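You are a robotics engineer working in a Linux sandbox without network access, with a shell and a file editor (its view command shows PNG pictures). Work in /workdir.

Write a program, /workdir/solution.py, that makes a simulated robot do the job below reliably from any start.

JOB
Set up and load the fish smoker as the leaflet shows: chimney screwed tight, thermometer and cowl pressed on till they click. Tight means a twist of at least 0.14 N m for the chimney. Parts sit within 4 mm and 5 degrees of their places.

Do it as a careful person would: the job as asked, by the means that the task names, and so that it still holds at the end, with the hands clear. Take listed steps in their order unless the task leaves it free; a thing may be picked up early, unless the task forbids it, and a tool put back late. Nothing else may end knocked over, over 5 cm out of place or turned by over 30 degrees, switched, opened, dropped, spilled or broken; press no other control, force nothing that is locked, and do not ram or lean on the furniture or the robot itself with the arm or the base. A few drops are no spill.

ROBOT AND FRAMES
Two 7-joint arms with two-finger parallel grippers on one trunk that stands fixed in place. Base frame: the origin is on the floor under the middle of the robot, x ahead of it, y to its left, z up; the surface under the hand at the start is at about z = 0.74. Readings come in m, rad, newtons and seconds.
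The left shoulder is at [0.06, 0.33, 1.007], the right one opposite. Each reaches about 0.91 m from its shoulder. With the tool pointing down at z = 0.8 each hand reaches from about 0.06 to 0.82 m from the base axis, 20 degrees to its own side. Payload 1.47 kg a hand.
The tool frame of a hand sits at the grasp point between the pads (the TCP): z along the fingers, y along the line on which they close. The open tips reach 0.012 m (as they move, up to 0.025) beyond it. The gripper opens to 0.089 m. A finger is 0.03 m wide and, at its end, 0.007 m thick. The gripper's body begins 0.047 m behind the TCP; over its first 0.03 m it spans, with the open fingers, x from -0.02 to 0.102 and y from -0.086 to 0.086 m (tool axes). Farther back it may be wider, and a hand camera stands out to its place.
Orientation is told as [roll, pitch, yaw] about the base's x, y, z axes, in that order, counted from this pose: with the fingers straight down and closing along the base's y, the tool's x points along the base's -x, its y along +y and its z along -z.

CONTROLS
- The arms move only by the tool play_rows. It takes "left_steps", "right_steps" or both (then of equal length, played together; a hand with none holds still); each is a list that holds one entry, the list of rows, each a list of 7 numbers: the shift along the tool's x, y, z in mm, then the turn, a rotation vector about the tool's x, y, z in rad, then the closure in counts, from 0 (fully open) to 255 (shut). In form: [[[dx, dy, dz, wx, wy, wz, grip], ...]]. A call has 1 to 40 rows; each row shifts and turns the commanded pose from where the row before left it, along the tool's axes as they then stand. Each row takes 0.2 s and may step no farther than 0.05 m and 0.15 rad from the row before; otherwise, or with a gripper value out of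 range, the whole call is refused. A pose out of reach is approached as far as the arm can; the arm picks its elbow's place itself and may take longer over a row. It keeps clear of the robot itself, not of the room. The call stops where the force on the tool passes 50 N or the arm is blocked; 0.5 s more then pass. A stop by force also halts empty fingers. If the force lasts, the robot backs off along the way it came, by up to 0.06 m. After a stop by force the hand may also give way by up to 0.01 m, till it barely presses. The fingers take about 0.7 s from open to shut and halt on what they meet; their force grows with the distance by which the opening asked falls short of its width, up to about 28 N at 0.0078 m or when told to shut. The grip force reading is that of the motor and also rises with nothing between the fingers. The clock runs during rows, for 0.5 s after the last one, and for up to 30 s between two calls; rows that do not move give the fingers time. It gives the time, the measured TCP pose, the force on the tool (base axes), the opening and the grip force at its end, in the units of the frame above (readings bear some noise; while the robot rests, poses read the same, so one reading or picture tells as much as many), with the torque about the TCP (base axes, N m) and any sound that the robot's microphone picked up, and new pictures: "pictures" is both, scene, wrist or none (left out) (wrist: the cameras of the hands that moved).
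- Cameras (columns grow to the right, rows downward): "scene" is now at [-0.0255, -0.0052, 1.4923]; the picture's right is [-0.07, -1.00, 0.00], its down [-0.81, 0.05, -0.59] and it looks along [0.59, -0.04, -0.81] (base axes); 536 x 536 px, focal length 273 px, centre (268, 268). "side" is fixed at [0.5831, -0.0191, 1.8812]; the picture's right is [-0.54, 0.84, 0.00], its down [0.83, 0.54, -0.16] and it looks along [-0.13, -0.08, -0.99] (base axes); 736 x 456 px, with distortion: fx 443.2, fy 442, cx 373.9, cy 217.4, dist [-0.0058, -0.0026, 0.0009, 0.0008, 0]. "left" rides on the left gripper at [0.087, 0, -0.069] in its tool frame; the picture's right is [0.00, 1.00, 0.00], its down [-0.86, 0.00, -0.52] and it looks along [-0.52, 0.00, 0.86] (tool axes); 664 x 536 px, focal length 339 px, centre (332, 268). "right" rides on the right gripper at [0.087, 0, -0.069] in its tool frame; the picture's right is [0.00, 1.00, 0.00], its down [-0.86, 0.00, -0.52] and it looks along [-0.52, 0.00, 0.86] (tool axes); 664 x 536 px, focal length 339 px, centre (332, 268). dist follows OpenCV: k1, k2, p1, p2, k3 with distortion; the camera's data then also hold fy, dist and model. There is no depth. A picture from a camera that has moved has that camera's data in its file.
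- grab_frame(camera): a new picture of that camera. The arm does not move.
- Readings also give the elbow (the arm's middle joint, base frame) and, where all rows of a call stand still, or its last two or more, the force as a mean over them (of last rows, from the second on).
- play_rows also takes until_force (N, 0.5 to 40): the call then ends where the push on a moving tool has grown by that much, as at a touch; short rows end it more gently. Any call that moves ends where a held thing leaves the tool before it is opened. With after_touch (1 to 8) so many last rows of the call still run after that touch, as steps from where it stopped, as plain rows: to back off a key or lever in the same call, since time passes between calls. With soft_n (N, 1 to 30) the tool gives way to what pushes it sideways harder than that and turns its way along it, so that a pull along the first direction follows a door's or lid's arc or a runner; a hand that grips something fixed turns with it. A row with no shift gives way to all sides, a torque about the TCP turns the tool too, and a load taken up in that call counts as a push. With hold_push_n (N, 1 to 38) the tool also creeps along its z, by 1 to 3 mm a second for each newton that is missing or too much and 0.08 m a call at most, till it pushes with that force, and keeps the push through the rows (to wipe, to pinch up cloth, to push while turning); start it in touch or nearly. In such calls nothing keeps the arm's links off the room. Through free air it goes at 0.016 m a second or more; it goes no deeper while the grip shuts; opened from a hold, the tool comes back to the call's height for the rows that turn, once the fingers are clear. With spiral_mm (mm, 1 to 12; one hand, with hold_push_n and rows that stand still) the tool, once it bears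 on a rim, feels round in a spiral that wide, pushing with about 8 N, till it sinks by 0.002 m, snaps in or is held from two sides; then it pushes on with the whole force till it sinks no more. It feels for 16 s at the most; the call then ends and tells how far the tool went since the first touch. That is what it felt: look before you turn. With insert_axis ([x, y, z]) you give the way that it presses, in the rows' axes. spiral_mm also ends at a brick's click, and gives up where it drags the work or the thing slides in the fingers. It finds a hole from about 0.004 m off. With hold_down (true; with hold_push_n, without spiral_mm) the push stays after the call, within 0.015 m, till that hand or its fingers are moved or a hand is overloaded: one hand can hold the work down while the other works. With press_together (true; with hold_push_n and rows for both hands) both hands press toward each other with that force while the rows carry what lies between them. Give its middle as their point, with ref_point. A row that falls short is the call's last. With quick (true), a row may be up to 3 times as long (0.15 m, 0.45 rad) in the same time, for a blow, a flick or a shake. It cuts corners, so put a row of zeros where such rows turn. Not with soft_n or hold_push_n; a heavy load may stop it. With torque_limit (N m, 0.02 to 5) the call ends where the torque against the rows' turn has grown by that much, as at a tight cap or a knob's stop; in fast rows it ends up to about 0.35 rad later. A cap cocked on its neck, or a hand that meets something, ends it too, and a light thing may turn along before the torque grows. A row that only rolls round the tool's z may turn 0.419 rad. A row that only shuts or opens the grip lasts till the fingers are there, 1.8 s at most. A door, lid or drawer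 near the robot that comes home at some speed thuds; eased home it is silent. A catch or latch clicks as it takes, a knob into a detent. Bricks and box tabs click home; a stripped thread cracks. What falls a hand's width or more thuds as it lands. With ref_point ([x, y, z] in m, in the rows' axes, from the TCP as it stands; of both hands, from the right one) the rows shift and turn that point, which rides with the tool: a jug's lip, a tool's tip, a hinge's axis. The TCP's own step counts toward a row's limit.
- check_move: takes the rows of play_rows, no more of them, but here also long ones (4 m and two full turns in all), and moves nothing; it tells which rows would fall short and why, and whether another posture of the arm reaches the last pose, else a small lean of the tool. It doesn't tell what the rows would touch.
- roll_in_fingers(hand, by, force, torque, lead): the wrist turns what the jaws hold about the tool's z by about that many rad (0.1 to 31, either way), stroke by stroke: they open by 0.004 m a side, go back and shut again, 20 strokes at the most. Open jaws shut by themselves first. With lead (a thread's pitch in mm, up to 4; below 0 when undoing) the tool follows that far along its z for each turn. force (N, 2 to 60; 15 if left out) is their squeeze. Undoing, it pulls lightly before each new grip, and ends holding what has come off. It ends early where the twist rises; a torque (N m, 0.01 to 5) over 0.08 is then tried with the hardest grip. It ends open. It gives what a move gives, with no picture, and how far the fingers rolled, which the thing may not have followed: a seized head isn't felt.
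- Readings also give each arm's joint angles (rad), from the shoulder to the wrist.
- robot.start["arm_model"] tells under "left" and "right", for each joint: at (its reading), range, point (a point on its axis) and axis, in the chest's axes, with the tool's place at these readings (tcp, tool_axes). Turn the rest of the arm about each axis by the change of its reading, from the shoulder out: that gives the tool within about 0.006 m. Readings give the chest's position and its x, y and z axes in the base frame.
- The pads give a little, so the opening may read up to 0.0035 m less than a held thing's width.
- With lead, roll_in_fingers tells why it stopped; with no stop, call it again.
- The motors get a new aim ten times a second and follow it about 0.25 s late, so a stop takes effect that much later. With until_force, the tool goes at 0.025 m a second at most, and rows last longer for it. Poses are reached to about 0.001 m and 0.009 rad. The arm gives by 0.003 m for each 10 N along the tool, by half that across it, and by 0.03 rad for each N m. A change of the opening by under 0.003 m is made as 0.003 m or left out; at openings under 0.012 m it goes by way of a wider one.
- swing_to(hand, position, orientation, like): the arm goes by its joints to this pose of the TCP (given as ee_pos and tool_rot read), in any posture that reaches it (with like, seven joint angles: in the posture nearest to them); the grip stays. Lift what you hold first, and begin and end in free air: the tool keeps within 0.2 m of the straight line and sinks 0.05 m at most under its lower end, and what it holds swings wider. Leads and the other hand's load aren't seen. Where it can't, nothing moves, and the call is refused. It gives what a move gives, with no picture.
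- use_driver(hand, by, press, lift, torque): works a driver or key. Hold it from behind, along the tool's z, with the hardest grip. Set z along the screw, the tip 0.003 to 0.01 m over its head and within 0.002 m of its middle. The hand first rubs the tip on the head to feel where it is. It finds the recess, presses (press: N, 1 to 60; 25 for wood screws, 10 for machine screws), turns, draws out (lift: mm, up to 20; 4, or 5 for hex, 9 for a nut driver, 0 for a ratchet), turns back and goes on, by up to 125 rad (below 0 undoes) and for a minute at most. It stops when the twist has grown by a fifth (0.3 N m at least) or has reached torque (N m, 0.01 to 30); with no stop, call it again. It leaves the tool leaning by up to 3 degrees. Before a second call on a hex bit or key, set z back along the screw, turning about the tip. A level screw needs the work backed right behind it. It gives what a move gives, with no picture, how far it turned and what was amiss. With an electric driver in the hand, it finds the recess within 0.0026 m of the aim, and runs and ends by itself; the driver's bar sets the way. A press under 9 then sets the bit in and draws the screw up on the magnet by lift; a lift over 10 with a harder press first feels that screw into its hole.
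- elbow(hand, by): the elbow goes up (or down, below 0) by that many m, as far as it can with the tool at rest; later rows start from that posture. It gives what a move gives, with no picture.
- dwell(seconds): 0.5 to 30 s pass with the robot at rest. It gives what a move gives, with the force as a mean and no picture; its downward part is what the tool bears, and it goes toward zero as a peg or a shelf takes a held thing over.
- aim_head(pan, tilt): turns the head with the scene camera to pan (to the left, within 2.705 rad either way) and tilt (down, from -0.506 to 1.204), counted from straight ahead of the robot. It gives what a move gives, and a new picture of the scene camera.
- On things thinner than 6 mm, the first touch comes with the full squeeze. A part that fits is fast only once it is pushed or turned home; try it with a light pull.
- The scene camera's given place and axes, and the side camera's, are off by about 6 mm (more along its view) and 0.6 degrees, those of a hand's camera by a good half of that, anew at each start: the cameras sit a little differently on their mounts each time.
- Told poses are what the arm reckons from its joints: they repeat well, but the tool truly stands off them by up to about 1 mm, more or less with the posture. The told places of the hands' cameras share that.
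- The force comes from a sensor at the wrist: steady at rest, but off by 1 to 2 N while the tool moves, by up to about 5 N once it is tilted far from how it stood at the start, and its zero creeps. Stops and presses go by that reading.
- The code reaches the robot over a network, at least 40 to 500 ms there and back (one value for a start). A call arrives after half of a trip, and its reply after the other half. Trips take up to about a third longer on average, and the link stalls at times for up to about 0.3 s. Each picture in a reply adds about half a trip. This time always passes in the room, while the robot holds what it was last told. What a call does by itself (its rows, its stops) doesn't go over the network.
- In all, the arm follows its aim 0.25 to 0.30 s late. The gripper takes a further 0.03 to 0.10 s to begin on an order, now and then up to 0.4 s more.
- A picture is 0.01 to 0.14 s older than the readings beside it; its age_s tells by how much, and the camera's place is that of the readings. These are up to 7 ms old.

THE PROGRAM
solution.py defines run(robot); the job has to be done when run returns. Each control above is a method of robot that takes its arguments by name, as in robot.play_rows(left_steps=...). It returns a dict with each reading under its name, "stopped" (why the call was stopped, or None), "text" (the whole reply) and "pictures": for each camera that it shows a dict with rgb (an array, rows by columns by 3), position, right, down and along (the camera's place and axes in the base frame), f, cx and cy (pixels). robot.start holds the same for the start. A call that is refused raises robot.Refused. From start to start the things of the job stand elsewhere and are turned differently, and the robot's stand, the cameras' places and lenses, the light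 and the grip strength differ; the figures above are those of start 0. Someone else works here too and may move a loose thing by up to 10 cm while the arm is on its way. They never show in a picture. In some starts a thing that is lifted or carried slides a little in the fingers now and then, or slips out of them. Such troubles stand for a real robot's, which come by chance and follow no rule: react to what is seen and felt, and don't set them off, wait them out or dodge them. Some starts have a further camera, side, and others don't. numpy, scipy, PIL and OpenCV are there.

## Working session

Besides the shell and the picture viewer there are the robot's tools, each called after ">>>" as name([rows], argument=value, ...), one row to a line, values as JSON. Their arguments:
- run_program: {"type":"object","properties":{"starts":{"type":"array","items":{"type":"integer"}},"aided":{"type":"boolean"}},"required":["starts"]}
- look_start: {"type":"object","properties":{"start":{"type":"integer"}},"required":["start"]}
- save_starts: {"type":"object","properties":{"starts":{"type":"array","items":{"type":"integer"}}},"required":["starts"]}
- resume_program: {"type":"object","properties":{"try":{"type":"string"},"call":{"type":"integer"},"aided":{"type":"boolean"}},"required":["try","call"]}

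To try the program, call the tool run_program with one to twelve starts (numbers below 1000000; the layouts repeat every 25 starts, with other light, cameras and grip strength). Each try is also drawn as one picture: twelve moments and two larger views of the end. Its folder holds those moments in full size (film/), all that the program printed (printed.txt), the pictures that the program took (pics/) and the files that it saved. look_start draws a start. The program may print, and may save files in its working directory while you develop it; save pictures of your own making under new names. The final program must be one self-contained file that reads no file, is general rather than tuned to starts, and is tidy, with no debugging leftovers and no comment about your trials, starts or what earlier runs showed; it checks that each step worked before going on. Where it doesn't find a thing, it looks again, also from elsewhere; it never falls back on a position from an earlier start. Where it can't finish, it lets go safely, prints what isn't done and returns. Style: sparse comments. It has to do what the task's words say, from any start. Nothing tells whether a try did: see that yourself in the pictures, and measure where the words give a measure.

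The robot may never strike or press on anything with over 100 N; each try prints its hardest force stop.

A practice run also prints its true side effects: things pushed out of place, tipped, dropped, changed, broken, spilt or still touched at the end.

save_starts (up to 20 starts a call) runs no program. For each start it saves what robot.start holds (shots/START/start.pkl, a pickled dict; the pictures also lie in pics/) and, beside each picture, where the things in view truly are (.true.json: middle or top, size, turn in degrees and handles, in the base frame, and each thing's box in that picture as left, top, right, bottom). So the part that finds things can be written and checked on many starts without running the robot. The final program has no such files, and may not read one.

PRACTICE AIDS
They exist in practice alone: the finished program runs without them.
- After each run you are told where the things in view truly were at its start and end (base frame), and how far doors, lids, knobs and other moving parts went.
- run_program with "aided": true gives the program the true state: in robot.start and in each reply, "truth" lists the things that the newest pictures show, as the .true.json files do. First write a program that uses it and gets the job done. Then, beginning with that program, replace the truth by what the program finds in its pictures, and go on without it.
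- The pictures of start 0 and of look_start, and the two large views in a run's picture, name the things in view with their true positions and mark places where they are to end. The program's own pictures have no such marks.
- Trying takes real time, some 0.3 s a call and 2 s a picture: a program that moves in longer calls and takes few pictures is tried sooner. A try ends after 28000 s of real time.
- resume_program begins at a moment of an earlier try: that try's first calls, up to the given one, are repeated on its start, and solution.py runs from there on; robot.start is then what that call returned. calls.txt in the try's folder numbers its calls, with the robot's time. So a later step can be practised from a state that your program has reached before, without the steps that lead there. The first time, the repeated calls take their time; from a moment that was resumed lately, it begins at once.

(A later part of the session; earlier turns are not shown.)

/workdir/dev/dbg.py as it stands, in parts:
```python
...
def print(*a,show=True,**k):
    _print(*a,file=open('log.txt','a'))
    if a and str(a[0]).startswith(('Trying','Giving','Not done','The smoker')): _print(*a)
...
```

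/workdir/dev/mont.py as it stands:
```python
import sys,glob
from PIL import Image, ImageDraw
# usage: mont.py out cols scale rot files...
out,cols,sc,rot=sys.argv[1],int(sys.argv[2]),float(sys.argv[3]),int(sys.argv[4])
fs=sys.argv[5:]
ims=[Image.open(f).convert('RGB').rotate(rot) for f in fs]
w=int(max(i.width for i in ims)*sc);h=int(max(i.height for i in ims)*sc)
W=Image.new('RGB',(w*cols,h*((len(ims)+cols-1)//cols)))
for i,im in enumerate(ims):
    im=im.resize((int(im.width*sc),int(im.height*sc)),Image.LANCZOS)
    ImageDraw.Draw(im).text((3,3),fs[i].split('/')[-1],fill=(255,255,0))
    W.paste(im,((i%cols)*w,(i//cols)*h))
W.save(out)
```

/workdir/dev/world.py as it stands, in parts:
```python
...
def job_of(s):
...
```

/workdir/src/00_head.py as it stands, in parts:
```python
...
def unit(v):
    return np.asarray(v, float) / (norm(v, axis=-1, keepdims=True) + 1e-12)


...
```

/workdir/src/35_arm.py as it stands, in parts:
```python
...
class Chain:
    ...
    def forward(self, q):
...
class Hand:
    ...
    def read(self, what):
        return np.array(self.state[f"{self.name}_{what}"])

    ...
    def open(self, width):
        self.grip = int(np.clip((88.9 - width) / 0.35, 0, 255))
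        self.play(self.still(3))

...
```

```bash
cd /workdir; python dev/tx.py 24 63 44 50 j; echo; python dev/tx.py 24 74 440 446 j; echo; python dev/tx.py 24 63 328 346; echo; python dev/tx.py 23 50 415 418 j; grep -B8 -A3 "Trying again: the thermo" runs/024_start74/log.txt | cut -c1-130; grep -l "hardest press" runs/024*/texts.txt
```

```text
44 play_ r [0.4451,0.1683,0.8518] [0.009,-0.025,-1.56] [0.1,0.0,0.0] 0.0701 [0.278,0.93,0.991,1.386,-0.803,1.264,-0.244] [0.29, -0.219, 1.1589] 
46 play_ r [0.4841,0.1688,0.837] [0.021,-0.026,-1.552] [0.3,0.3,-0.2] 0.0701 [0.325,1.005,0.935,1.248,-0.826,1.279,-0.326] [0.297, -0.2059, 1.138] 
48 play_ r [0.3307,-0.3355,1.0594] [0.007,-0.002,-2.871] [0.2,-0.1,0.1] 0.0701 [-2.059,1.021,2.51,2.342,-0.539,1.703,0.37] [-0.019, -0.546, 1.196]  the right forearm leant on something, up to 23 N stopped in row 21 (right hand): the arm was blocked; the commanded pose is now the measure
49 play_ r [0.2704,-0.3341,1.0992] [0.007,0.003,-2.871] [-0.1,0.2,-0.1] 0.0701 [-2.114,1.122,2.691,2.321,-0.431,1.873,0.415] [-0.0459, -0.55, 1.1771] 
50 swing r [0.2997,-0.4395,1.0806] [0.004,0.0,-3.14] [0.3,0.0,-0.3] 0.0701 [-0.408,-0.733,-0.01,2.334,-0.01,1.541,-0.417] [-0.085, -0.268, 1.2599] 

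440 play_ r [0.4812,0.0952,0.8749] [0.0,-0.004,-3.133] [-1.0,0.2,0.1] 0.0888 [1.136,0.56,-0.433,1.597,0.264,1.044,0.618] [0.163, -0.162, 1.23] 
442 play_ r [0.4764,0.1356,0.8681] [-0.001,0.348,1.74] [-0.9,-0.1,0.7] 0.0888 [1.292,0.965,-0.682,1.038,0.265,1.489,2.147] [0.1649, -0.085, 1.14] 
444 play_ r [0.3504,-0.2733,1.0424] [-0.005,0.115,2.751] [-0.9,0.2,0.4] 0.0888 [1.295,-1.012,-0.648,2.409,-0.648,1.592,1.265] [0.0289, -0.5569, 1.198]  the right forearm leant on something, up to 35 N stopped in row 18 (right hand): the arm was blocked (forearm on something outside); the co
445 play_ r [0.2915,-0.285,1.1004] [-0.009,0.119,2.749] [-0.9,0.2,0.4] 0.0888 [1.251,-1.103,-0.44,2.337,-0.522,1.805,1.29] [0.0061, -0.5649, 1.1809] 
446 swing r [0.3001,-0.4402,1.0797] [-0.004,-0.002,-3.138] [-0.3,0.4,0.6] 0.0888 [-0.408,-0.728,-0.016,2.332,-0.007,1.541,-0.422] [-0.0829, -0.2689, 1.2611] 

328 play_ r [0.4342,-0.0758,0.9629] [-0.44,0.372,-1.48] [0.3,0.0,0.1] 0.0381 
330 play_ r [0.4357,-0.0774,0.9658] [-0.442,0.363,-1.472] [0.1,-0.1,0.0] 0.0381 
331 play_ r [0.4168,-0.0669,0.9324] [-0.45,0.365,-1.475] [0.5,-0.1,-0.2] 0.0381 
332 play_ r [0.4173,-0.0663,0.9328] [-0.45,0.365,-1.475] [1.0,-0.7,1.0] 0.0279 
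333 play_ l [0.3776,-0.062,0.8867] [-1.285,1.004,2.569] [-2.9,1.4,0.6] 0.0418 
334 play_ l [0.3508,-0.0868,0.8924] [-1.284,1.002,2.569] [-2.8,1.2,0.7] 0.0418  left hand out of reach, approached as far as the arm can: row 2 (row 2: the arm would meet
337 play_ r [0.4818,-0.0483,0.8639] [0.0,0.005,-0.787] [0.3,0.1,0.2] 0.0279 
338 play_ r [0.4829,-0.0493,0.8441] [0.0,-0.004,-0.783] [0.3,0.2,0.2] 0.0279 
339 play_ r [0.4834,-0.0488,0.8192] [0.0,-0.004,-0.783] [0.5,-0.1,0.5] 0.0279 T
340 play_ r [0.4834,-0.0488,0.8192] [-0.002,-0.004,-0.783] [0.3,0.0,0.1] 0.036 
341 play_ r [0.4828,-0.0493,0.861] [0.0,0.002,-0.783] [0.3,0.3,0.1] 0.036 
342 play_ r [0.3003,-0.4393,1.0813] [0.004,0.002,-3.141] [0.5,0.1,0.3] 0.036 
343 play_ l [0.3511,-0.0867,0.903] [-1.284,1.002,2.569] [-2.8,1.4,0.5] 0.0415  left hand out of reach, approached as far as the arm can: row 1 (row 1: the arm would meet
344 play_ l [0.2993,0.4403,1.0798] [0.0,0.0,3.142] [-0.2,0.2,-0.1] 0.0418 
346 play_ l [0.2998,0.44,1.0801] [0.002,-0.002,3.14] [0.2,0.3,-0.4] 0.0887 

415 play_ l [0.3308,-0.0591,0.7728] [-0.182,0.016,1.227] [1.8,-0.4,7.4] 0.0333 [-1.335,-0.417,2.379,2.351,0.482,0.374,-1.244] [0.0601, 0.172, 1.259] 
416 play_ l [0.3712,-0.0812,0.8729] [-0.621,0.871,2.468] [-0.4,0.2,-1.1] 0.0333 [-0.672,-0.853,1.796,2.335,-0.497,0.375,1.407] [-0.0872, 0.1479, 1.191]  left hand out of reach, approached as far as the arm can: row 15 (row 15: the arm would me
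417 play_ l [0.379,-0.0844,0.891] [-0.761,1.004,2.571] [0.0,0.1,-1.0] 0.0333 [-0.803,-0.803,1.963,2.138,-0.675,0.757,1.693] [-0.0611, 0.134, 1.196] 
933/404 90 fit lid [ 0.   0.1 -0.9  0.4 -0.   0.1] 0.68
939/406 down thermometer [ 0.7 -0.3 28. ] [-0.5 -0.4  1.3] stopped in row 13 (left hand): the force
940/408 91 held thermometer [-0.   0.1 -0.   0.3  0.1  0.2] 0.6
940/408 92 fit lid [-0.1 -0.  -1.2  0.3  0.  -0.1] 0.7
946/410 down thermometer [-0.2 -0.  27.9] [ 0.  -0.4  1. ] stopped in row 14 (left hand): the force
947/412 93 held thermometer [-0.   0.1  0.   0.2  0.1  0.2] 0.61
947/412 94 fit lid [-0.  -0.2 -1.1  0.4  0.   0.1] 0.68
953/414 down thermometer [-0.   0.4 26. ] [-0.4 -0.6 -0.6] stopped in row 13 (left hand): the force
Trying again: the thermometer does not go down into its place.
1006/437 locate lid (array([585.4, -28.6, 912.3]), -91) 0.48
1006/437 locate rod (array([646.1, 259.5, 736.6]), -90) 0.43
1006/437 locate board (array([415.9, -44.9, 730.7]), -99) 0.68
runs/024_start74/texts.txt
```

```bash
cd /workdir/dev; cat > a6.py <<'E'
from world import *
import re
J=job_of(10)
def swivel(ch,q):
    P=ch.forward(np.array([q]))[3][0];u=unit(P[5]-P[0]);e=P[3]-P[0];e=e-u*(e@u);up=unit(Z-u*u[2])
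    return np.degrees(np.arctan2(e@np.cross(up,u),e@up)),P[3]
rows=[]
for d in sorted(glob.glob('/workdir/runs/02[34]_start*')):
    prev=None
    for b in open(d+'/texts.txt').read().split('--- ')[1:]:
        v={l.split(':')[0]:l.split(':',1)[1].strip() for l in b.split('\n')[1:] if ':' in l}
        if 'left_ee_pos' not in v: continue
        cur={h.name:(np.array(eval(v[h.name+'_ee_pos']))*1000,eval(v[h.name+'_joint angles'])) for h in J.hands}
        if prev and 'play' in b[:20]:
            for h in J.hands:
                if norm(cur[h.name][0]-prev[h.name][0])>100:
                    s0,e0=swivel(h.chain,prev[h.name][1]);s1,e1=swivel(h.chain,cur[h.name][1])
                    rows.append((h.side,s0*h.side,s1*h.side,e1[1]*h.side,*prev[h.name][0],*cur[h.name][0],cur[h.name][1][6]-prev[h.name][1][6],prev[h.name][1][6],cur[h.name][1][6]))
        prev=cur
R=np.array(rows);np.set_printoptions(precision=1,suppress=True);print(len(R))
for side in(1,-1):
    r=R[R[:,0]==side];print(side,'swivel pct',np.percentile(r[:,2],[1,10,50,90,99]),'elbow out',np.percentile(r[:,3],[50,90,99,100]),'change',np.percentile(r[:,2]-r[:,1],[1,10,50,90,99]))
r=R[R[:,0]==-1];print(r[np.argsort(-r[:,3])][:14,1:].round(1))
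r=r[np.abs(r[:,1])<15];print(r[np.argsort(-r[:,3])][:6,1:].round(1))
E
python a6.py
```

```text
1143
1 swivel pct [-29.1 -16.5   5.3  25.6  67.5] elbow out [299.1 355.2 506.7 584.9] change [-30.5 -18.9  -0.9  33.7  48.4]
-1 swivel pct [-54.1 -21.1   4.4  26.3  60.9] elbow out [299.4 355.1 524.1 597. ] change [-56.8 -21.5  -1.1  33.3  87.3]
[[  35.1   97.2  597.   475.7  263.8  840.1  297.6 -439.7 1078.    -0.9    1.5    0.6]
 [  35.7   95.9  595.3  476.   264.1  840.3  302.2 -438.5 1084.5   -0.9    1.5    0.6]
 [  38.5   85.1  569.2  646.2 -207.8 1111.6  298.9 -439.7 1079.4   -1.4    1.8    0.5]
 [ -31.8   56.5  556.1  476.4  135.6  868.1  350.4 -273.3 1042.4   -0.9    2.1    1.3]
 [  43.2   59.7  545.3  484.1  168.8  837.   330.7 -335.5 1059.4    0.7   -0.3    0.4]
 [  32.9   73.8  535.6  442.5   17.2  844.2  299.2 -440.  1079.7    0.8   -0.4    0.4]
 [ -13.1   70.1  525.6  545.   -58.1  838.1  299.4 -439.8 1079.3   -1.6    1.9    0.3]
 [ -14.2   67.9  518.1  559.4  -99.1  844.   299.3 -439.4 1079.5   -1.7    2.     0.3]
 [  45.    61.2  495.6  640.7  -70.7  988.1  301.3 -440.3 1080.2    1.    -0.8    0.2]
 [  28.7   55.1  473.2  529.7  -63.   846.9  299.7 -439.2 1080.3    0.9   -0.8    0.2]
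 [  -7.1   54.4  470.4  583.9  -97.1 1072.8  300.  -440.5 1080.1   -2.     2.2    0.2]
 [   4.9   53.3  468.1  454.6   79.6  877.6  301.1 -440.  1082.6   -2.3    2.4    0.2]
 [  13.2   52.6  462.8  350.1 -105.9  899.9  299.4 -439.2 1081.    -2.1    2.2    0.1]
 [  30.1   23.9  453.4  687.  -224.1  866.5  618.9 -512.1  960.8   -0.6   -1.    -1.6]]
[[ -13.1   70.1  525.6  545.   -58.1  838.1  299.4 -439.8 1079.3   -1.6    1.9    0.3]
 [ -14.2   67.9  518.1  559.4  -99.1  844.   299.3 -439.4 1079.5   -1.7    2.     0.3]
 [  -7.1   54.4  470.4  583.9  -97.1 1072.8  300.  -440.5 1080.1   -2.     2.2    0.2]
 [   4.9   53.3  468.1  454.6   79.6  877.6  301.1 -440.  1082.6   -2.3    2.4    0.2]
 [  13.2   52.6  462.8  350.1 -105.9  899.9  299.4 -439.2 1081.    -2.1    2.2    0.1]
 [  -8.5   48.4  448.7  608.5  -46.7  842.3  300.4 -440.  1081.1   -2.1    2.2    0.1]]
```

```bash
cd /workdir; grep -A26 -m1 "fit thermometer" runs/024_start74/log.txt | cut -c1-125; grep -E "chamber" runs/024_start52/log.txt | tail -22 | head -15 | cut -c1-100; R=runs/024_start;  python dev/mont.py /tmp/m.png 3 0.9 0 ${R}74/f091* ${R}74/f092* ${R}52/f021* ${R}52/f068*  ${R}52/f070* ${R}68/f065*
```

```text
895/383 80 fit thermometer [-2.9 -1.  -1.9 -3.3  5.   0. ] 0.71
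905/388 grip thermometer left 37.6 26.1 short 0.1 lean 26 [-0.1 -0.2  1.2] [ 0.6  0.4  0.1  2.2 -0.9  0.7 -1.2]
910/390 81 held thermometer [  3.5   1.1   1.1   3.1 -10.    0.7] 0.57
910/390 82 fit lid [-0.5  0.6 -1.3  0.5 -0.1 -0.7] 0.54
912/392 83 held thermometer [ 2.   0.9 -0.5  2.2 -5.9 -0.2] 0.56
912/392 84 fit lid [-0.1 -0.1 -1.1  0.3 -0.  -0. ] 0.58
918/394 down thermometer [ 0.  -0.  28.8] [-0.1 -0.5  0.9] stopped in row 13 (left hand): the force
919/396 85 held thermometer [-1.4 -0.2 -1.  -0.3  3.6  0.3] 0.62
919/396 86 fit lid [ 0.3  0.1 -1.1  0.4 -0.   0.2] 0.68
925/398 down thermometer [ 0.7  0.  27.9] [-0.1 -0.2  1.2] stopped in row 13 (left hand): the force
926/400 87 held thermometer [-0.2  0.  -0.1  0.1  0.6  0.1] 0.6
926/400 88 fit lid [-0.2 -0.3 -1.1  0.4 -0.1 -0.2] 0.68
932/402 down thermometer [ 0.4 -0.  27.8] [-0.1 -0.7  1.1] stopped in row 13 (left hand): the force
933/404 89 held thermometer [ 0.   0.1  0.1  0.3 -0.1  0.3] 0.6
933/404 90 fit lid [ 0.   0.1 -0.9  0.4 -0.   0.1] 0.68
939/406 down thermometer [ 0.7 -0.3 28. ] [-0.5 -0.4  1.3] stopped in row 13 (left hand): the force
940/408 91 held thermometer [-0.   0.1 -0.   0.3  0.1  0.2] 0.6
940/408 92 fit lid [-0.1 -0.  -1.2  0.3  0.  -0.1] 0.7
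946/410 down thermometer [-0.2 -0.  27.9] [ 0.  -0.4  1. ] stopped in row 14 (left hand): the force
947/412 93 held thermometer [-0.   0.1  0.   0.2  0.1  0.2] 0.61
947/412 94 fit lid [-0.  -0.2 -1.1  0.4  0.   0.1] 0.68
953/414 down thermometer [-0.   0.4 26. ] [-0.4 -0.6 -0.6] stopped in row 13 (left hand): the force
Trying again: the thermometer does not go down into its place.
1006/437 locate lid (array([585.4, -28.6, 912.3]), -91) 0.48
1006/437 locate rod (array([646.1, 259.5, 736.6]), -90) 0.43
1006/437 locate board (array([415.9, -44.9, 730.7]), -99) 0.68
1054/443 95 study thermometer (array([482.1,  92.8, 752.1]), [-0.73, -0.49, 0.48]) 0.66
354/184 34 fit chamber [ 1.3 -3.  -0.9 -0.6 -0.   0.7] 0.5
357/186 36 fit chamber [-1.1  0.6 -0.2 -0.3  0.7 -0.1] 0.37
397/209 40 fit chamber [ 0.4  0.2 -1.  -0.3  0.5 -0.5] 0.5
400/211 42 fit chamber [ 1.   0.2 -1.2 -0.3 -0.1  0. ] 0.41
429/230 46 fit chamber [-0.7 -0.2 -0.7 -0.1  0.4  0. ] 0.51
432/232 48 fit chamber [ 0.2 -0.1 -0.3 -0.4  0.3  0.1] 0.41
462/251 52 fit chamber [ 0.4 -0.2 -0.6 -0.3  0.2 -0.1] 0.6
464/253 54 fit chamber [ 0.8  0.6  0.  -0.2 -0.   0.1] 0.44
494/272 58 fit chamber [-1.5 -1.4 -1.5 -0.5  0.4 -0.2] 0.54
497/274 60 fit chamber [ 0.5  0.4 -1.9 -0.4  0.2 -0.1] 0.41
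526/293 64 fit chamber [-0.2  0.4 -0.6 -0.4  0.3  0.2] 0.58
528/295 66 fit chamber [ 0.5  0.6 -0.1 -0.2  0.   0. ] 0.46
544/307 68 fit chamber [-0.3 -1.  -1.3 -0.4  0.3 -0.2] 0.56
630/363 locate chamber (array([ 573.6, -630.3,  791.4]), -179) 0.19
698/379 locate chamber (array([ 467.4, -431.1,  784.5]), 91) 0.19
```

View /tmp/m.png

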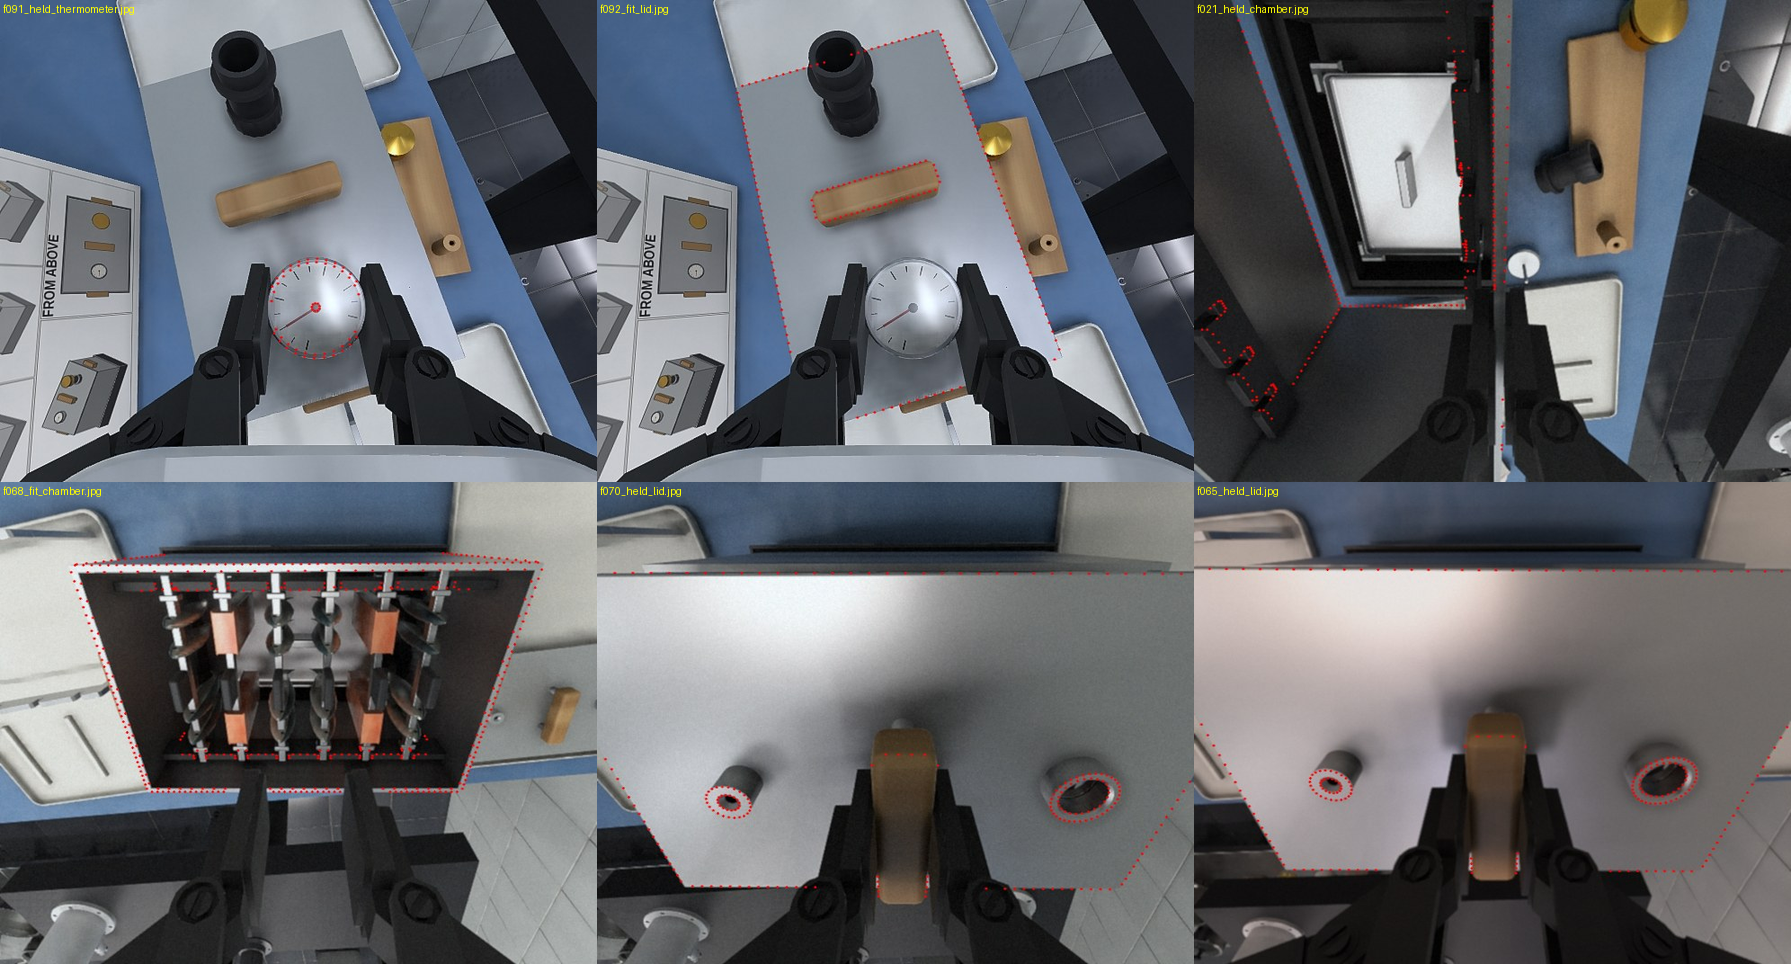

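```bash
cd /workdir; ls; wc -l src/*.py; cat mk.sh; free -m; nproc; df -h . | tail -1
```

```text
dev
mk.sh
pics
runs
shots
show.py
solution.py
src
start0
   84 src/00_head.py
  216 src/20_see.py
  148 src/25_search.py
   70 src/30_gripper.py
  142 src/35_arm.py
  150 src/40_parts.py
   51 src/60_plan.py
   36 src/65_find.py
  223 src/70_job.py
  247 src/80_work.py
  130 src/90_run.py
 1497 total
#!/bin/bash
# mk.sh [extra dev files] ; CK=path embeds a checkpoint ; without extras the log calls are stripped
if [ $# -eq 0 ]; then cat /workdir/src/*.py | grep -v '^ *self\.log(' > /workdir/solution.py
else cat /workdir/src/*.py "$@" > /workdir/solution.py; fi
if [ -n "$CK" ]; then echo "CK='$(base64 -w0 $CK)'" >> /workdir/solution.py; fi
python -c "import ast;ast.parse(open('/workdir/solution.py').read())"
               total        used        free      shared  buff/cache   available
Mem:            3984         365        3579          13         267        3618
Swap:              0           0           0
2
/dev/vda        252G  4.5G   77G   6% /
```

```bash
cd /workdir; cat src/00_head.py src/20_see.py src/25_search.py
```

```text
"""Sets up and loads the fish smoker. Lengths are in mm, poses are 4 x 4 matrices in the base frame."""
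import contextlib
import functools
import itertools
import re
from operator import itemgetter

import cv2
import numpy as np
from numpy.linalg import inv, norm
from scipy.optimize import linear_sum_assignment
from scipy.spatial.transform import Rotation

X, Y, Z = np.eye(3)
DOWN = np.diag([-1.0, 1.0, -1.0])
TABLE = 740.0
rad, first, second = np.radians, itemgetter(0), itemgetter(1)


class Trouble(Exception):
    """A step did not work and may be tried again."""


# ---------------------------------------------------------------- poses

def pose(p=(0, 0, 0), turn=(0, 0, 0)):
    T = np.eye(4)
    T[:3, :3] = turn if np.ndim(turn) == 2 else Rotation.from_rotvec(turn).as_matrix()
    T[:3, 3] = p
    return T


def flat(x, y, z, yaw=0.0):
    return pose((x, y, z), Z * yaw)


def apply(T, points):
    return np.asarray(points, float) @ T[:3, :3].T + T[:3, 3]


def shifted(T, by):
    return pose(by) @ T


def rotvec(R):
    return Rotation.from_matrix(R[..., :3, :3]).as_rotvec()


def unit(v):
    return np.asarray(v, float) / (norm(v, axis=-1, keepdims=True) + 1e-12)


def angle(a, b):
    return float(np.arccos(np.clip(unit(a) @ unit(b), -1, 1)))


def wrap(a):
    return (a + np.pi) % (2 * np.pi) - np.pi


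def yaw_of(T):
    return float(np.arctan2(T[1, 0], T[0, 0]))


def frame(p, z, y):
    """Pose at p with the given z axis and a y axis as near to y as can be."""
    z = unit(z)
    x = unit(np.cross(y, z))
    return pose(p, np.array([x, np.cross(z, x), z]).T)


def along(p, z):
    return frame(p, z, Y if abs(unit(z)[1]) < 0.9 else X)


def tool(p, yaw, lean=0.0):
    """Tool pose with the camera on the side that yaw points to; lean > 0 points the fingers that way."""
    return flat(*p, yaw + np.pi) @ pose(turn=Y * lean) @ pose(turn=DOWN)


def tip_reach(opening):
    """How far the finger tips stand beyond the TCP; they swing on 55 mm links."""
    return np.sqrt(55.0 ** 2 - (opening / 2 - 9.0) ** 2) - 30.0



# ---------------------------------------------------------------- shapes

def line(a, b, gap=5.0):
    """Edge samples: rows of a point and a direction."""
    a, b = np.array(a, float), np.array(b, float)
    n = max(2, int(norm(b - a) / gap))
    return np.c_[a + np.outer((np.arange(n) + 0.5) / n, b - a), np.tile(unit(b - a), (n, 1))]


def oblong(a, b, z, corner=0.0, gap=5.0, at=(0, 0)):
    sides = [line((corner - a, s * b, z), (a - corner, s * b, z), gap) for s in (1, -1)]
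    sides += [line((s * a, corner - b, z), (s * a, b - corner, z), gap) for s in (1, -1)]
    return np.vstack(sides) + [*at, 0, 0, 0, 0]


def uprights(a, b, low, high, gap=5.0):
    return mirrored(line((a, b, low), (a, b, high), gap))


def ring(r, z, n=24, at=(0, 0)):
    a = np.arange(n) * 2 * np.pi / n
    return np.c_[at[0] + r * np.cos(a), at[1] + r * np.sin(a), np.full(n, z), -np.sin(a), np.cos(a), np.zeros(n)]


def mirrored(edges):
    return np.vstack([edges * [x, y, 1, x, y, 1] for x in (1, -1) for y in (1, -1)])


def block(a, b, low, high, at=(0, 0)):
    return [[at[0] - a, at[1] - b, low], [at[0] + a, at[1] + b, high]]


def walls(a, b, thick, low, high):
    return ([block(a, thick / 2, low, high, (0, s * (b - thick / 2))) for s in (1, -1)]
            + [block(thick / 2, b, low, high, (s * (a - thick / 2), 0)) for s in (1, -1)])


class Shape:
    """Sharp edges to look for, blocks that fill the body, and marks at which a colour shows."""

    def __init__(self, edges, blocks, colour=None, marks=()):
        self.edges, self.colour, self.marks = np.vstack(edges), colour, np.array(marks, float)
        self.blocks = np.array(blocks, float)
        self.bounds = self.blocks[:, 0].min(0), self.blocks[:, 1].max(0)

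    def skin(self):
        """Points on the edges of the blocks, as balls without size."""
        points = np.vstack([grid(*[np.linspace(a, b, 2 + int((b - a) / 30)) for a, b in box.T]) for box in self.blocks])
        return np.c_[points, np.zeros(len(points))]

    def outline(self, eye):
        return self.edges

    def hides(self, points, eye):
        way = (eye - points + 1e-9)[:, None]
        t = [(side - points[:, None]) / way for side in (self.blocks[:, 0] + 0.4, self.blocks[:, 1] - 0.4)]
        enter, leave = np.minimum(*t).max(2), np.maximum(*t).min(2)
        return ((leave > enter) & (leave > 0) & (enter < 1)).any(1)

    def distance(self, points):
        out = np.maximum(self.blocks[:, 0] - points[..., None, :], points[..., None, :] - self.blocks[:, 1])
        return (norm(np.maximum(out, 0), axis=-1) + np.minimum(out.max(-1), 0)).min(-1)


class Round(Shape):
    """A turned part: stacked cylinders (radius, low, high) and circular edges (radius, height)."""

    def __init__(self, stack, rings, colour, marks):
        super().__init__([ring(r, z, int(8 + 1.3 * r)) for r, z in rings], [block(r, r, *z) for r, *z in stack], colour, marks)
        self.stack = np.array(stack, float)
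        self.flanks = np.vstack([line((r, 0, low), (r, 0, high), 3) for r, low, high in stack if high - low > 3])

    def skin(self):
        points = np.vstack([ring(r, z, 16)[:, :3] for r, *ends in self.stack for z in ends])
        return np.c_[points, np.zeros(len(points))]

    def outline(self, eye):
        r, z = self.flanks[:, 0], self.flanks[:, 2]
        spread = np.arccos(np.minimum(r / (norm(eye[:2]) + 1e-9), 1))
        sides = [np.arctan2(eye[1], eye[0]) + s * spread for s in (1, -1)]
        return np.vstack([self.edges] + [np.c_[r * np.cos(a), r * np.sin(a), z, self.flanks[:, 3:]] for a in sides])

    def hides(self, points, eye):
        steps = np.arange(1, 50, 1.5)[:, None]
        return (self.distance(points[:, None] + unit(eye - points)[:, None] * steps) < -0.3).any(1)

    def distance(self, points):
        r, z = norm(points[..., :2], axis=-1)[..., None], points[..., 2:]
        side, end = r - self.stack[:, 0], np.maximum(self.stack[:, 1] - z, z - self.stack[:, 2])
        return (np.hypot(np.maximum(side, 0), np.maximum(end, 0)) + np.minimum(np.maximum(side, end), 0)).min(-1)


# ---------------------------------------------------------------- pictures

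def sample(image, pixels):
    flat_list = np.ascontiguousarray(pixels.reshape(len(pixels), -1, 2), np.float32)
    values = cv2.remap(image, flat_list, None, cv2.INTER_LINEAR, borderMode=cv2.BORDER_REPLICATE)
    return values.reshape(pixels.shape[:-1] + image.shape[2:])


class View:
    """A picture, the camera's pose, the pixels that the gripper leaves free, and what it held (shape, pose)."""

    def __init__(self, picture, T, free=None, loads=()):
        self.rgb, self.T, self.f, self.loads = picture["rgb"], T, picture["f"], loads
        self.centre = np.array([picture["cx"], picture["cy"]]) - 0.5
        self.smooth = cv2.GaussianBlur(self.rgb.astype(np.float32), (0, 0), 0.7)
        self.free = np.ones(self.rgb.shape[:2], np.uint8) if free is None else free.copy()
        self.free[:4] = self.free[-4:] = self.free[:, :4] = self.free[:, -4:] = 0
        self.edge_maps = functools.cache(lambda tolerance: edge_maps(self.smooth, tolerance) * self.free)

    @property
    def eye(self):
        return self.T[:3, 3]

    def project(self, points):
        local = apply(inv(self.T), points)
        return np.clip(local[..., :2] / np.maximum(local[..., 2:], 1e-3), -9, 9) * self.f + self.centre

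    def sees(self, pixels):
        return sample(self.free, pixels) > 0

    def trace(self, shape, T, others=()):
        """The shape's visible edge samples: points, pixels and normals in the picture."""
        eye = apply(inv(T), self.eye)
        edges = shape.outline(eye)
        points = apply(T, edges[:, :3])
        pixels = self.project(points)
        tangent = self.project(apply(T, edges[:, :3] + edges[:, 3:])) - pixels
        seen = self.sees(pixels) & (norm(np.cross(edges[:, 3:], unit(eye - edges[:, :3])), axis=1) > 0.25)
        seen[seen] = ~shape.hides(edges[seen, :3], eye)
        for other, U in [*others, *[load for load in self.loads if load[0] is not shape]]:
            seen[seen] = ~other.hides(apply(inv(U), points[seen]), apply(inv(U), self.eye))
        return edges[seen, :3], pixels[seen], unit(tangent[seen, ::-1] * [-1, 1])

    def contrast(self, pixels, normals, reach):
        """Edge strength across each sample, in half pixels from -reach to reach."""
        across = np.arange(-reach - 0.5, reach + 0.6, 0.5)[:, None, None] * normals[:, None, None]
        aside = np.array([-2.0, -1, 0, 1, 2])[:, None] * (normals[:, ::-1] * [-1, 1])[:, None, None]
        strip = sample(self.smooth, pixels[:, None, None] + across + aside)
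        profile = strip.mean(2)
        slant = norm(strip[:, 1:-1, 3] - strip[:, 1:-1, 1], axis=2) / 2
        return np.maximum(norm(profile[:, 2:] - profile[:, :-2], axis=2) - slant, 0) / np.sqrt(3)

    def slopes(self, T, points, normals):
        """Pixels that the samples move along their normals for each mm and degree that the shape moves."""
        to_camera = inv(self.T) @ T
        local = apply(to_camera, points)
        rate = np.c_[normals, -np.sum(normals * local[:, :2], 1) / local[:, 2]] * self.f / local[:, 2:]
        rate = rate @ to_camera[:3, :3]
        return np.c_[rate, np.cross(points, rate) * rad(1)]


def nudged(T, step):
    return T @ pose(step[:3], rad(step[3:]))


def gather(views, shape, T, pivot, reach, others):
    slopes, strength = [np.zeros((0, 6))], [np.zeros((0, 4 * reach + 1))]
    for view in views:
        points, pixels, normals = view.trace(shape, T @ inv(pivot), others)
        if len(points):
            slopes.append(view.slopes(T, apply(inv(pivot), points), normals))
            strength.append(view.contrast(pixels, normals, reach))
    return np.vstack(slopes), np.vstack(strength)


def peaks(strength, width):
    """Offset in pixels and weight of the edge nearest to each sample."""
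    offsets = (np.arange(strength.shape[1]) - strength.shape[1] // 2)[1:-1] / 2
    a, b, c = strength[:, :-2], strength[:, 1:-1], strength[:, 2:]
    merit = ((b >= a) & (b > c)) * b / (b + 5) * np.exp(-0.5 * (offsets / width) ** 2)
    at = np.arange(len(b)), merit.argmax(1)
    return offsets[at[1]] + 0.25 * (a - c)[at] / np.minimum((a - 2 * b + c)[at], -1e-6), merit[at]


def search(slopes, strength, spread):
    """The step within the spread that lays most samples on edges."""
    rng = np.random.default_rng(0)
    merit, middle = (strength / (strength + 6)).astype(np.float32), strength.shape[1] // 2
    rows = np.arange(len(merit)) * merit.shape[1]
    steps = rng.uniform(-1, 1, (2500, 6)) * spread
    steps[0] = 0
    for blur, keep, scatter in ((3, 40, 0.22), (2, 25, 0.12), (1, 12, 0.06), (0.5, 5, 0.03), (0.5, 1, 0)):
        soft = cv2.GaussianBlur(merit, (15, 1), blur).ravel()
        at = np.clip(np.rint(2 * steps @ slopes.T) + middle, 0, 2 * middle).astype(int)
        best = steps[np.argsort(-soft[rows + at].sum(1))[:keep]]
        steps = np.vstack([best, np.repeat(best, 30, 0) + rng.normal(0, scatter, (30 * keep, 6)) * spread])
        steps = np.clip(steps, -1.2 * spread, 1.2 * spread)
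    return best[0]


def fit(views, shape, T, spread, others=(), pivot=np.eye(4)):
    """Lays the shape's edges on those in the pictures. The spread tells how far the guess may be off, in mm
    and degrees along the axes of the pivot. Gives the pose and the share of the edges that were found."""
    spread, start = np.array(spread, float), T @ pivot
    slopes, _ = gather(views, shape, start, pivot, 1, others)
    if len(slopes) < 12:
        return T, 0.0
    reach = int(np.clip(np.percentile(norm(slopes * spread, axis=1), 90) * 1.3 + 2, 3, 45))
    slopes, strength = gather(views, shape, start, pivot, reach, others)
    some = slice(None, None, 1 + len(slopes) // 700)
    total = search(slopes[some], strength[some], spread)
    for width in (1.6, 1.2, 0.9, 0.9):
        slopes, strength = gather(views, shape, nudged(start, total), pivot, 4, others)
        if len(slopes) < 12:
            return T, 0.0
        offsets, merit = peaks(strength, width)
        step, stiff = np.zeros(6), 0.1 / (spread + 1e-4) ** 2
        for _ in range(4):
            weighted = slopes.T * merit / (1 + ((offsets - slopes @ step) / 0.6) ** 2)
            step = np.linalg.solve(weighted @ slopes + np.diag(stiff), weighted @ offsets - stiff * total)
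        total = total + step
    return nudged(start, total) @ inv(pivot), float(merit.mean())


# ---------------------------------------------------------------- searching

BINS = 12


def edge_maps(smooth, tolerance):
    """For each direction, how near a clean edge of that direction is to each pixel."""
    gx, gy = [cv2.Sobel(smooth, -1, *d) / 4 for d in ((1, 0), (0, 1))]
    xx, xy, yy = [cv2.GaussianBlur(cv2.transform(g, np.full((1, 3), 1 / 3)), (0, 0), 0.8)
                  for g in (gx * gx, gx * gy, gy * gy)]
    strength, twice = np.hypot(xx - yy, 2 * xy) ** 0.5, np.arctan2(2 * xy, xx - yy)
    strength = strength ** 2 / (strength ** 2 + 50)
    disc = cv2.getStructuringElement(cv2.MORPH_ELLIPSE, (2 * (tolerance // 2) + 1,) * 2)
    maps = np.array([cv2.GaussianBlur(cv2.dilate(strength * np.maximum(np.cos(twice - a), 0) ** 4, disc), (0, 0),
                                      0.4 * tolerance) for a in np.arange(BINS, dtype=np.float32) * 2 * np.pi / BINS])
    return maps - maps.mean(0)


def bins(normals):
    return np.rint(np.arctan2(normals[:, 1], normals[:, 0]) / np.pi * BINS).astype(int) % BINS


def directions(n):
    z, a = 1 - (2 * np.arange(n) + 1) / n, np.arange(n) * np.pi * (3 - 5 ** 0.5)
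    return np.c_[np.sqrt(1 - z * z) * np.cos(a), np.sqrt(1 - z * z) * np.sin(a), z]


def grid(*axes):
    return np.stack(np.meshgrid(*axes, indexing="ij"), -1).reshape(-1, len(axes))


def summits(scores, keep, apart):
    """Row and column of the highest places that lie well apart."""
    scores, found = scores.astype(np.float32), []
    for _ in range(keep):
        found.append(np.unravel_index(scores.argmax(), scores.shape))
        cv2.circle(scores, (int(found[-1][1]), int(found[-1][0])), int(apart), -9, -1)
    return found


class Atlas:
    """The pictures redrawn as seen from straight above, on any level."""
    CELL, RIM = 3.0, 100

    def __init__(self, views):
        self.views, self.layers = views, {}
        self.fine = np.dstack(np.meshgrid(np.arange(180, 930, self.CELL / 2), np.arange(-720, 560, self.CELL / 2)))
        self.places = self.fine[::2, ::2]

    def layer(self, z, colour=None):
        """The share of a colour, or the edge maps, with an empty rim all round."""
        z = round(z / 8) * 8
        if (z, colour) not in self.layers:
            total, count = 0, 0.3
            for view in self.views:
                pixels = view.project(np.dstack([self.fine, np.full(self.fine.shape[:2], z)]))
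                image, seen = sample(view.smooth, pixels), view.sees(pixels)
                total, count = total + (colour(image)[None] if colour else edge_maps(image, 3)) * seen, count + seen
            self.layers[z, colour] = np.pad((total / count)[:, ::2, ::2].astype(np.float32), [(0, 0)] + [(self.RIM,) * 2] * 2)
        return self.layers[z, colour]

    def guess_upright(self, shape, z, keep):
        """The likeliest poses of a part that stands on the given level."""
        edges = shape.edges[np.abs(shape.edges[:, 5]) < 0.1]
        edges = edges[~shape.hides(edges[:, :3], 500 * Z)]
        edges = edges[::1 + len(edges) // 110]
        rows, columns = self.places.shape[:2]

        def total(T, points, colour, kinds):
            cells = np.rint(apply(T, points)[:, :2] / self.CELL).astype(int) + self.RIM
            return sum(self.layer(z + up, colour)[k, y:y + rows, x:x + columns]
                       for (x, y), up, k in zip(cells, points[:, 2], kinds)) / len(points)

        best, yaws = np.full((rows, columns), -9.0), np.zeros((rows, columns))
        for yaw in np.arange(-np.pi, np.pi, min(0.1, 4 / norm(edges[:, :2], axis=1).max())):
            T = flat(0, 0, 0, yaw)
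            score = total(T, edges[:, :3], None, bins(apply(T, np.cross(edges[:, 3:], Z))))
            if shape.colour:
                score += 0.15 * total(T, shape.marks, shape.colour, itertools.repeat(0))
            yaws[score > best], best = yaw, np.maximum(best, score)
        return [flat(*self.places[at], z, yaws[at]) for at in summits(best, keep, 7)]

    def blobs(self, colour, z, allowed, keep):
        """Places of small patches of a colour."""
        image = self.layer(z, colour)[0, self.RIM:-self.RIM, self.RIM:-self.RIM]
        patch = (cv2.GaussianBlur(image, (0, 0), 3) - cv2.GaussianBlur(image, (0, 0), 8.5)) * allowed
        return [np.r_[self.places[at], z] for at in summits(patch, keep, 9) if patch[at] > max(0.1, 0.6 * patch.max())]


def tint(views, colour, points):
    """How much of the colour shows at the points."""
    shares = [colour(sample(view.smooth, pixels))[view.sees(pixels)] for view in views for pixels in [view.project(points)]]
    return float(np.concatenate([*shares, [0]]).mean())


def ramp(value, low, high):
    return np.clip((value - low) / (high - low), 0, 1)


def colourless(rgb):
    return ramp(np.abs(rgb[..., 0] - rgb[..., 2]) / (rgb[..., 1] + 30), 0.3, 0.15)


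def black(rgb):
    return colourless(rgb) * ramp(rgb[..., 1], 100, 60)


def steel(rgb):
    return colourless(rgb) * ramp(rgb[..., 1], 60, 100)


def brass(rgb):
    return ramp((rgb[..., 1] - rgb[..., 2]) / (rgb[..., 0] + 10), 0.3, 0.45)


def wood(rgb):
    return ramp((rgb[..., 0] - rgb[..., 2]) / (rgb[..., 0] + 10), 0.12, 0.28)


def orange(rgb):
    return ramp((rgb[..., 0] - rgb[..., 1]) / (rgb[..., 0] + 10), 0.1, 0.25)


def guess_round(views, shape, centre, reach, keep):
    """The likeliest poses of a turned part near the centre."""
    axes = np.vstack([Z, -Z, directions(130)])
    shifts = grid(*[np.arange(-(r // 3), r // 3 + 1) * 3.0 for r in reach])
    scores, count = np.zeros((len(axes), len(shifts))), np.zeros((len(axes), 1))
    poses = [along(centre, axis) for axis in axes]
    for view in views:
        if not view.sees(view.project(centre[None]))[0]:
            continue
        scale = view.f / norm(view.eye - centre)
        maps = view.edge_maps(int(np.ceil(2 * scale)))
        moves = view.project(centre + shifts) - view.project(centre)
        for i, T in enumerate(poses):
            _, pixels, normals = view.trace(shape, T)
            at = np.clip(np.rint(pixels[:, None] + moves).astype(int), 0, np.array(maps.shape[:0:-1]) - 1)
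            scores[i] += maps[bins(normals)[:, None], at[..., 1], at[..., 0]].sum(0)
            count[i] += len(pixels)
    scores /= np.sqrt((count + 1) * (count.mean() + 1))
    found = []
    for i in np.argsort(-scores.max(1)):
        if len(found) < keep and all(angle(axes[i], T[:3, 2]) > rad(25) for T in found):
            found.append(shifted(poses[i], shifts[scores[i].argmax()]))
    return found
```

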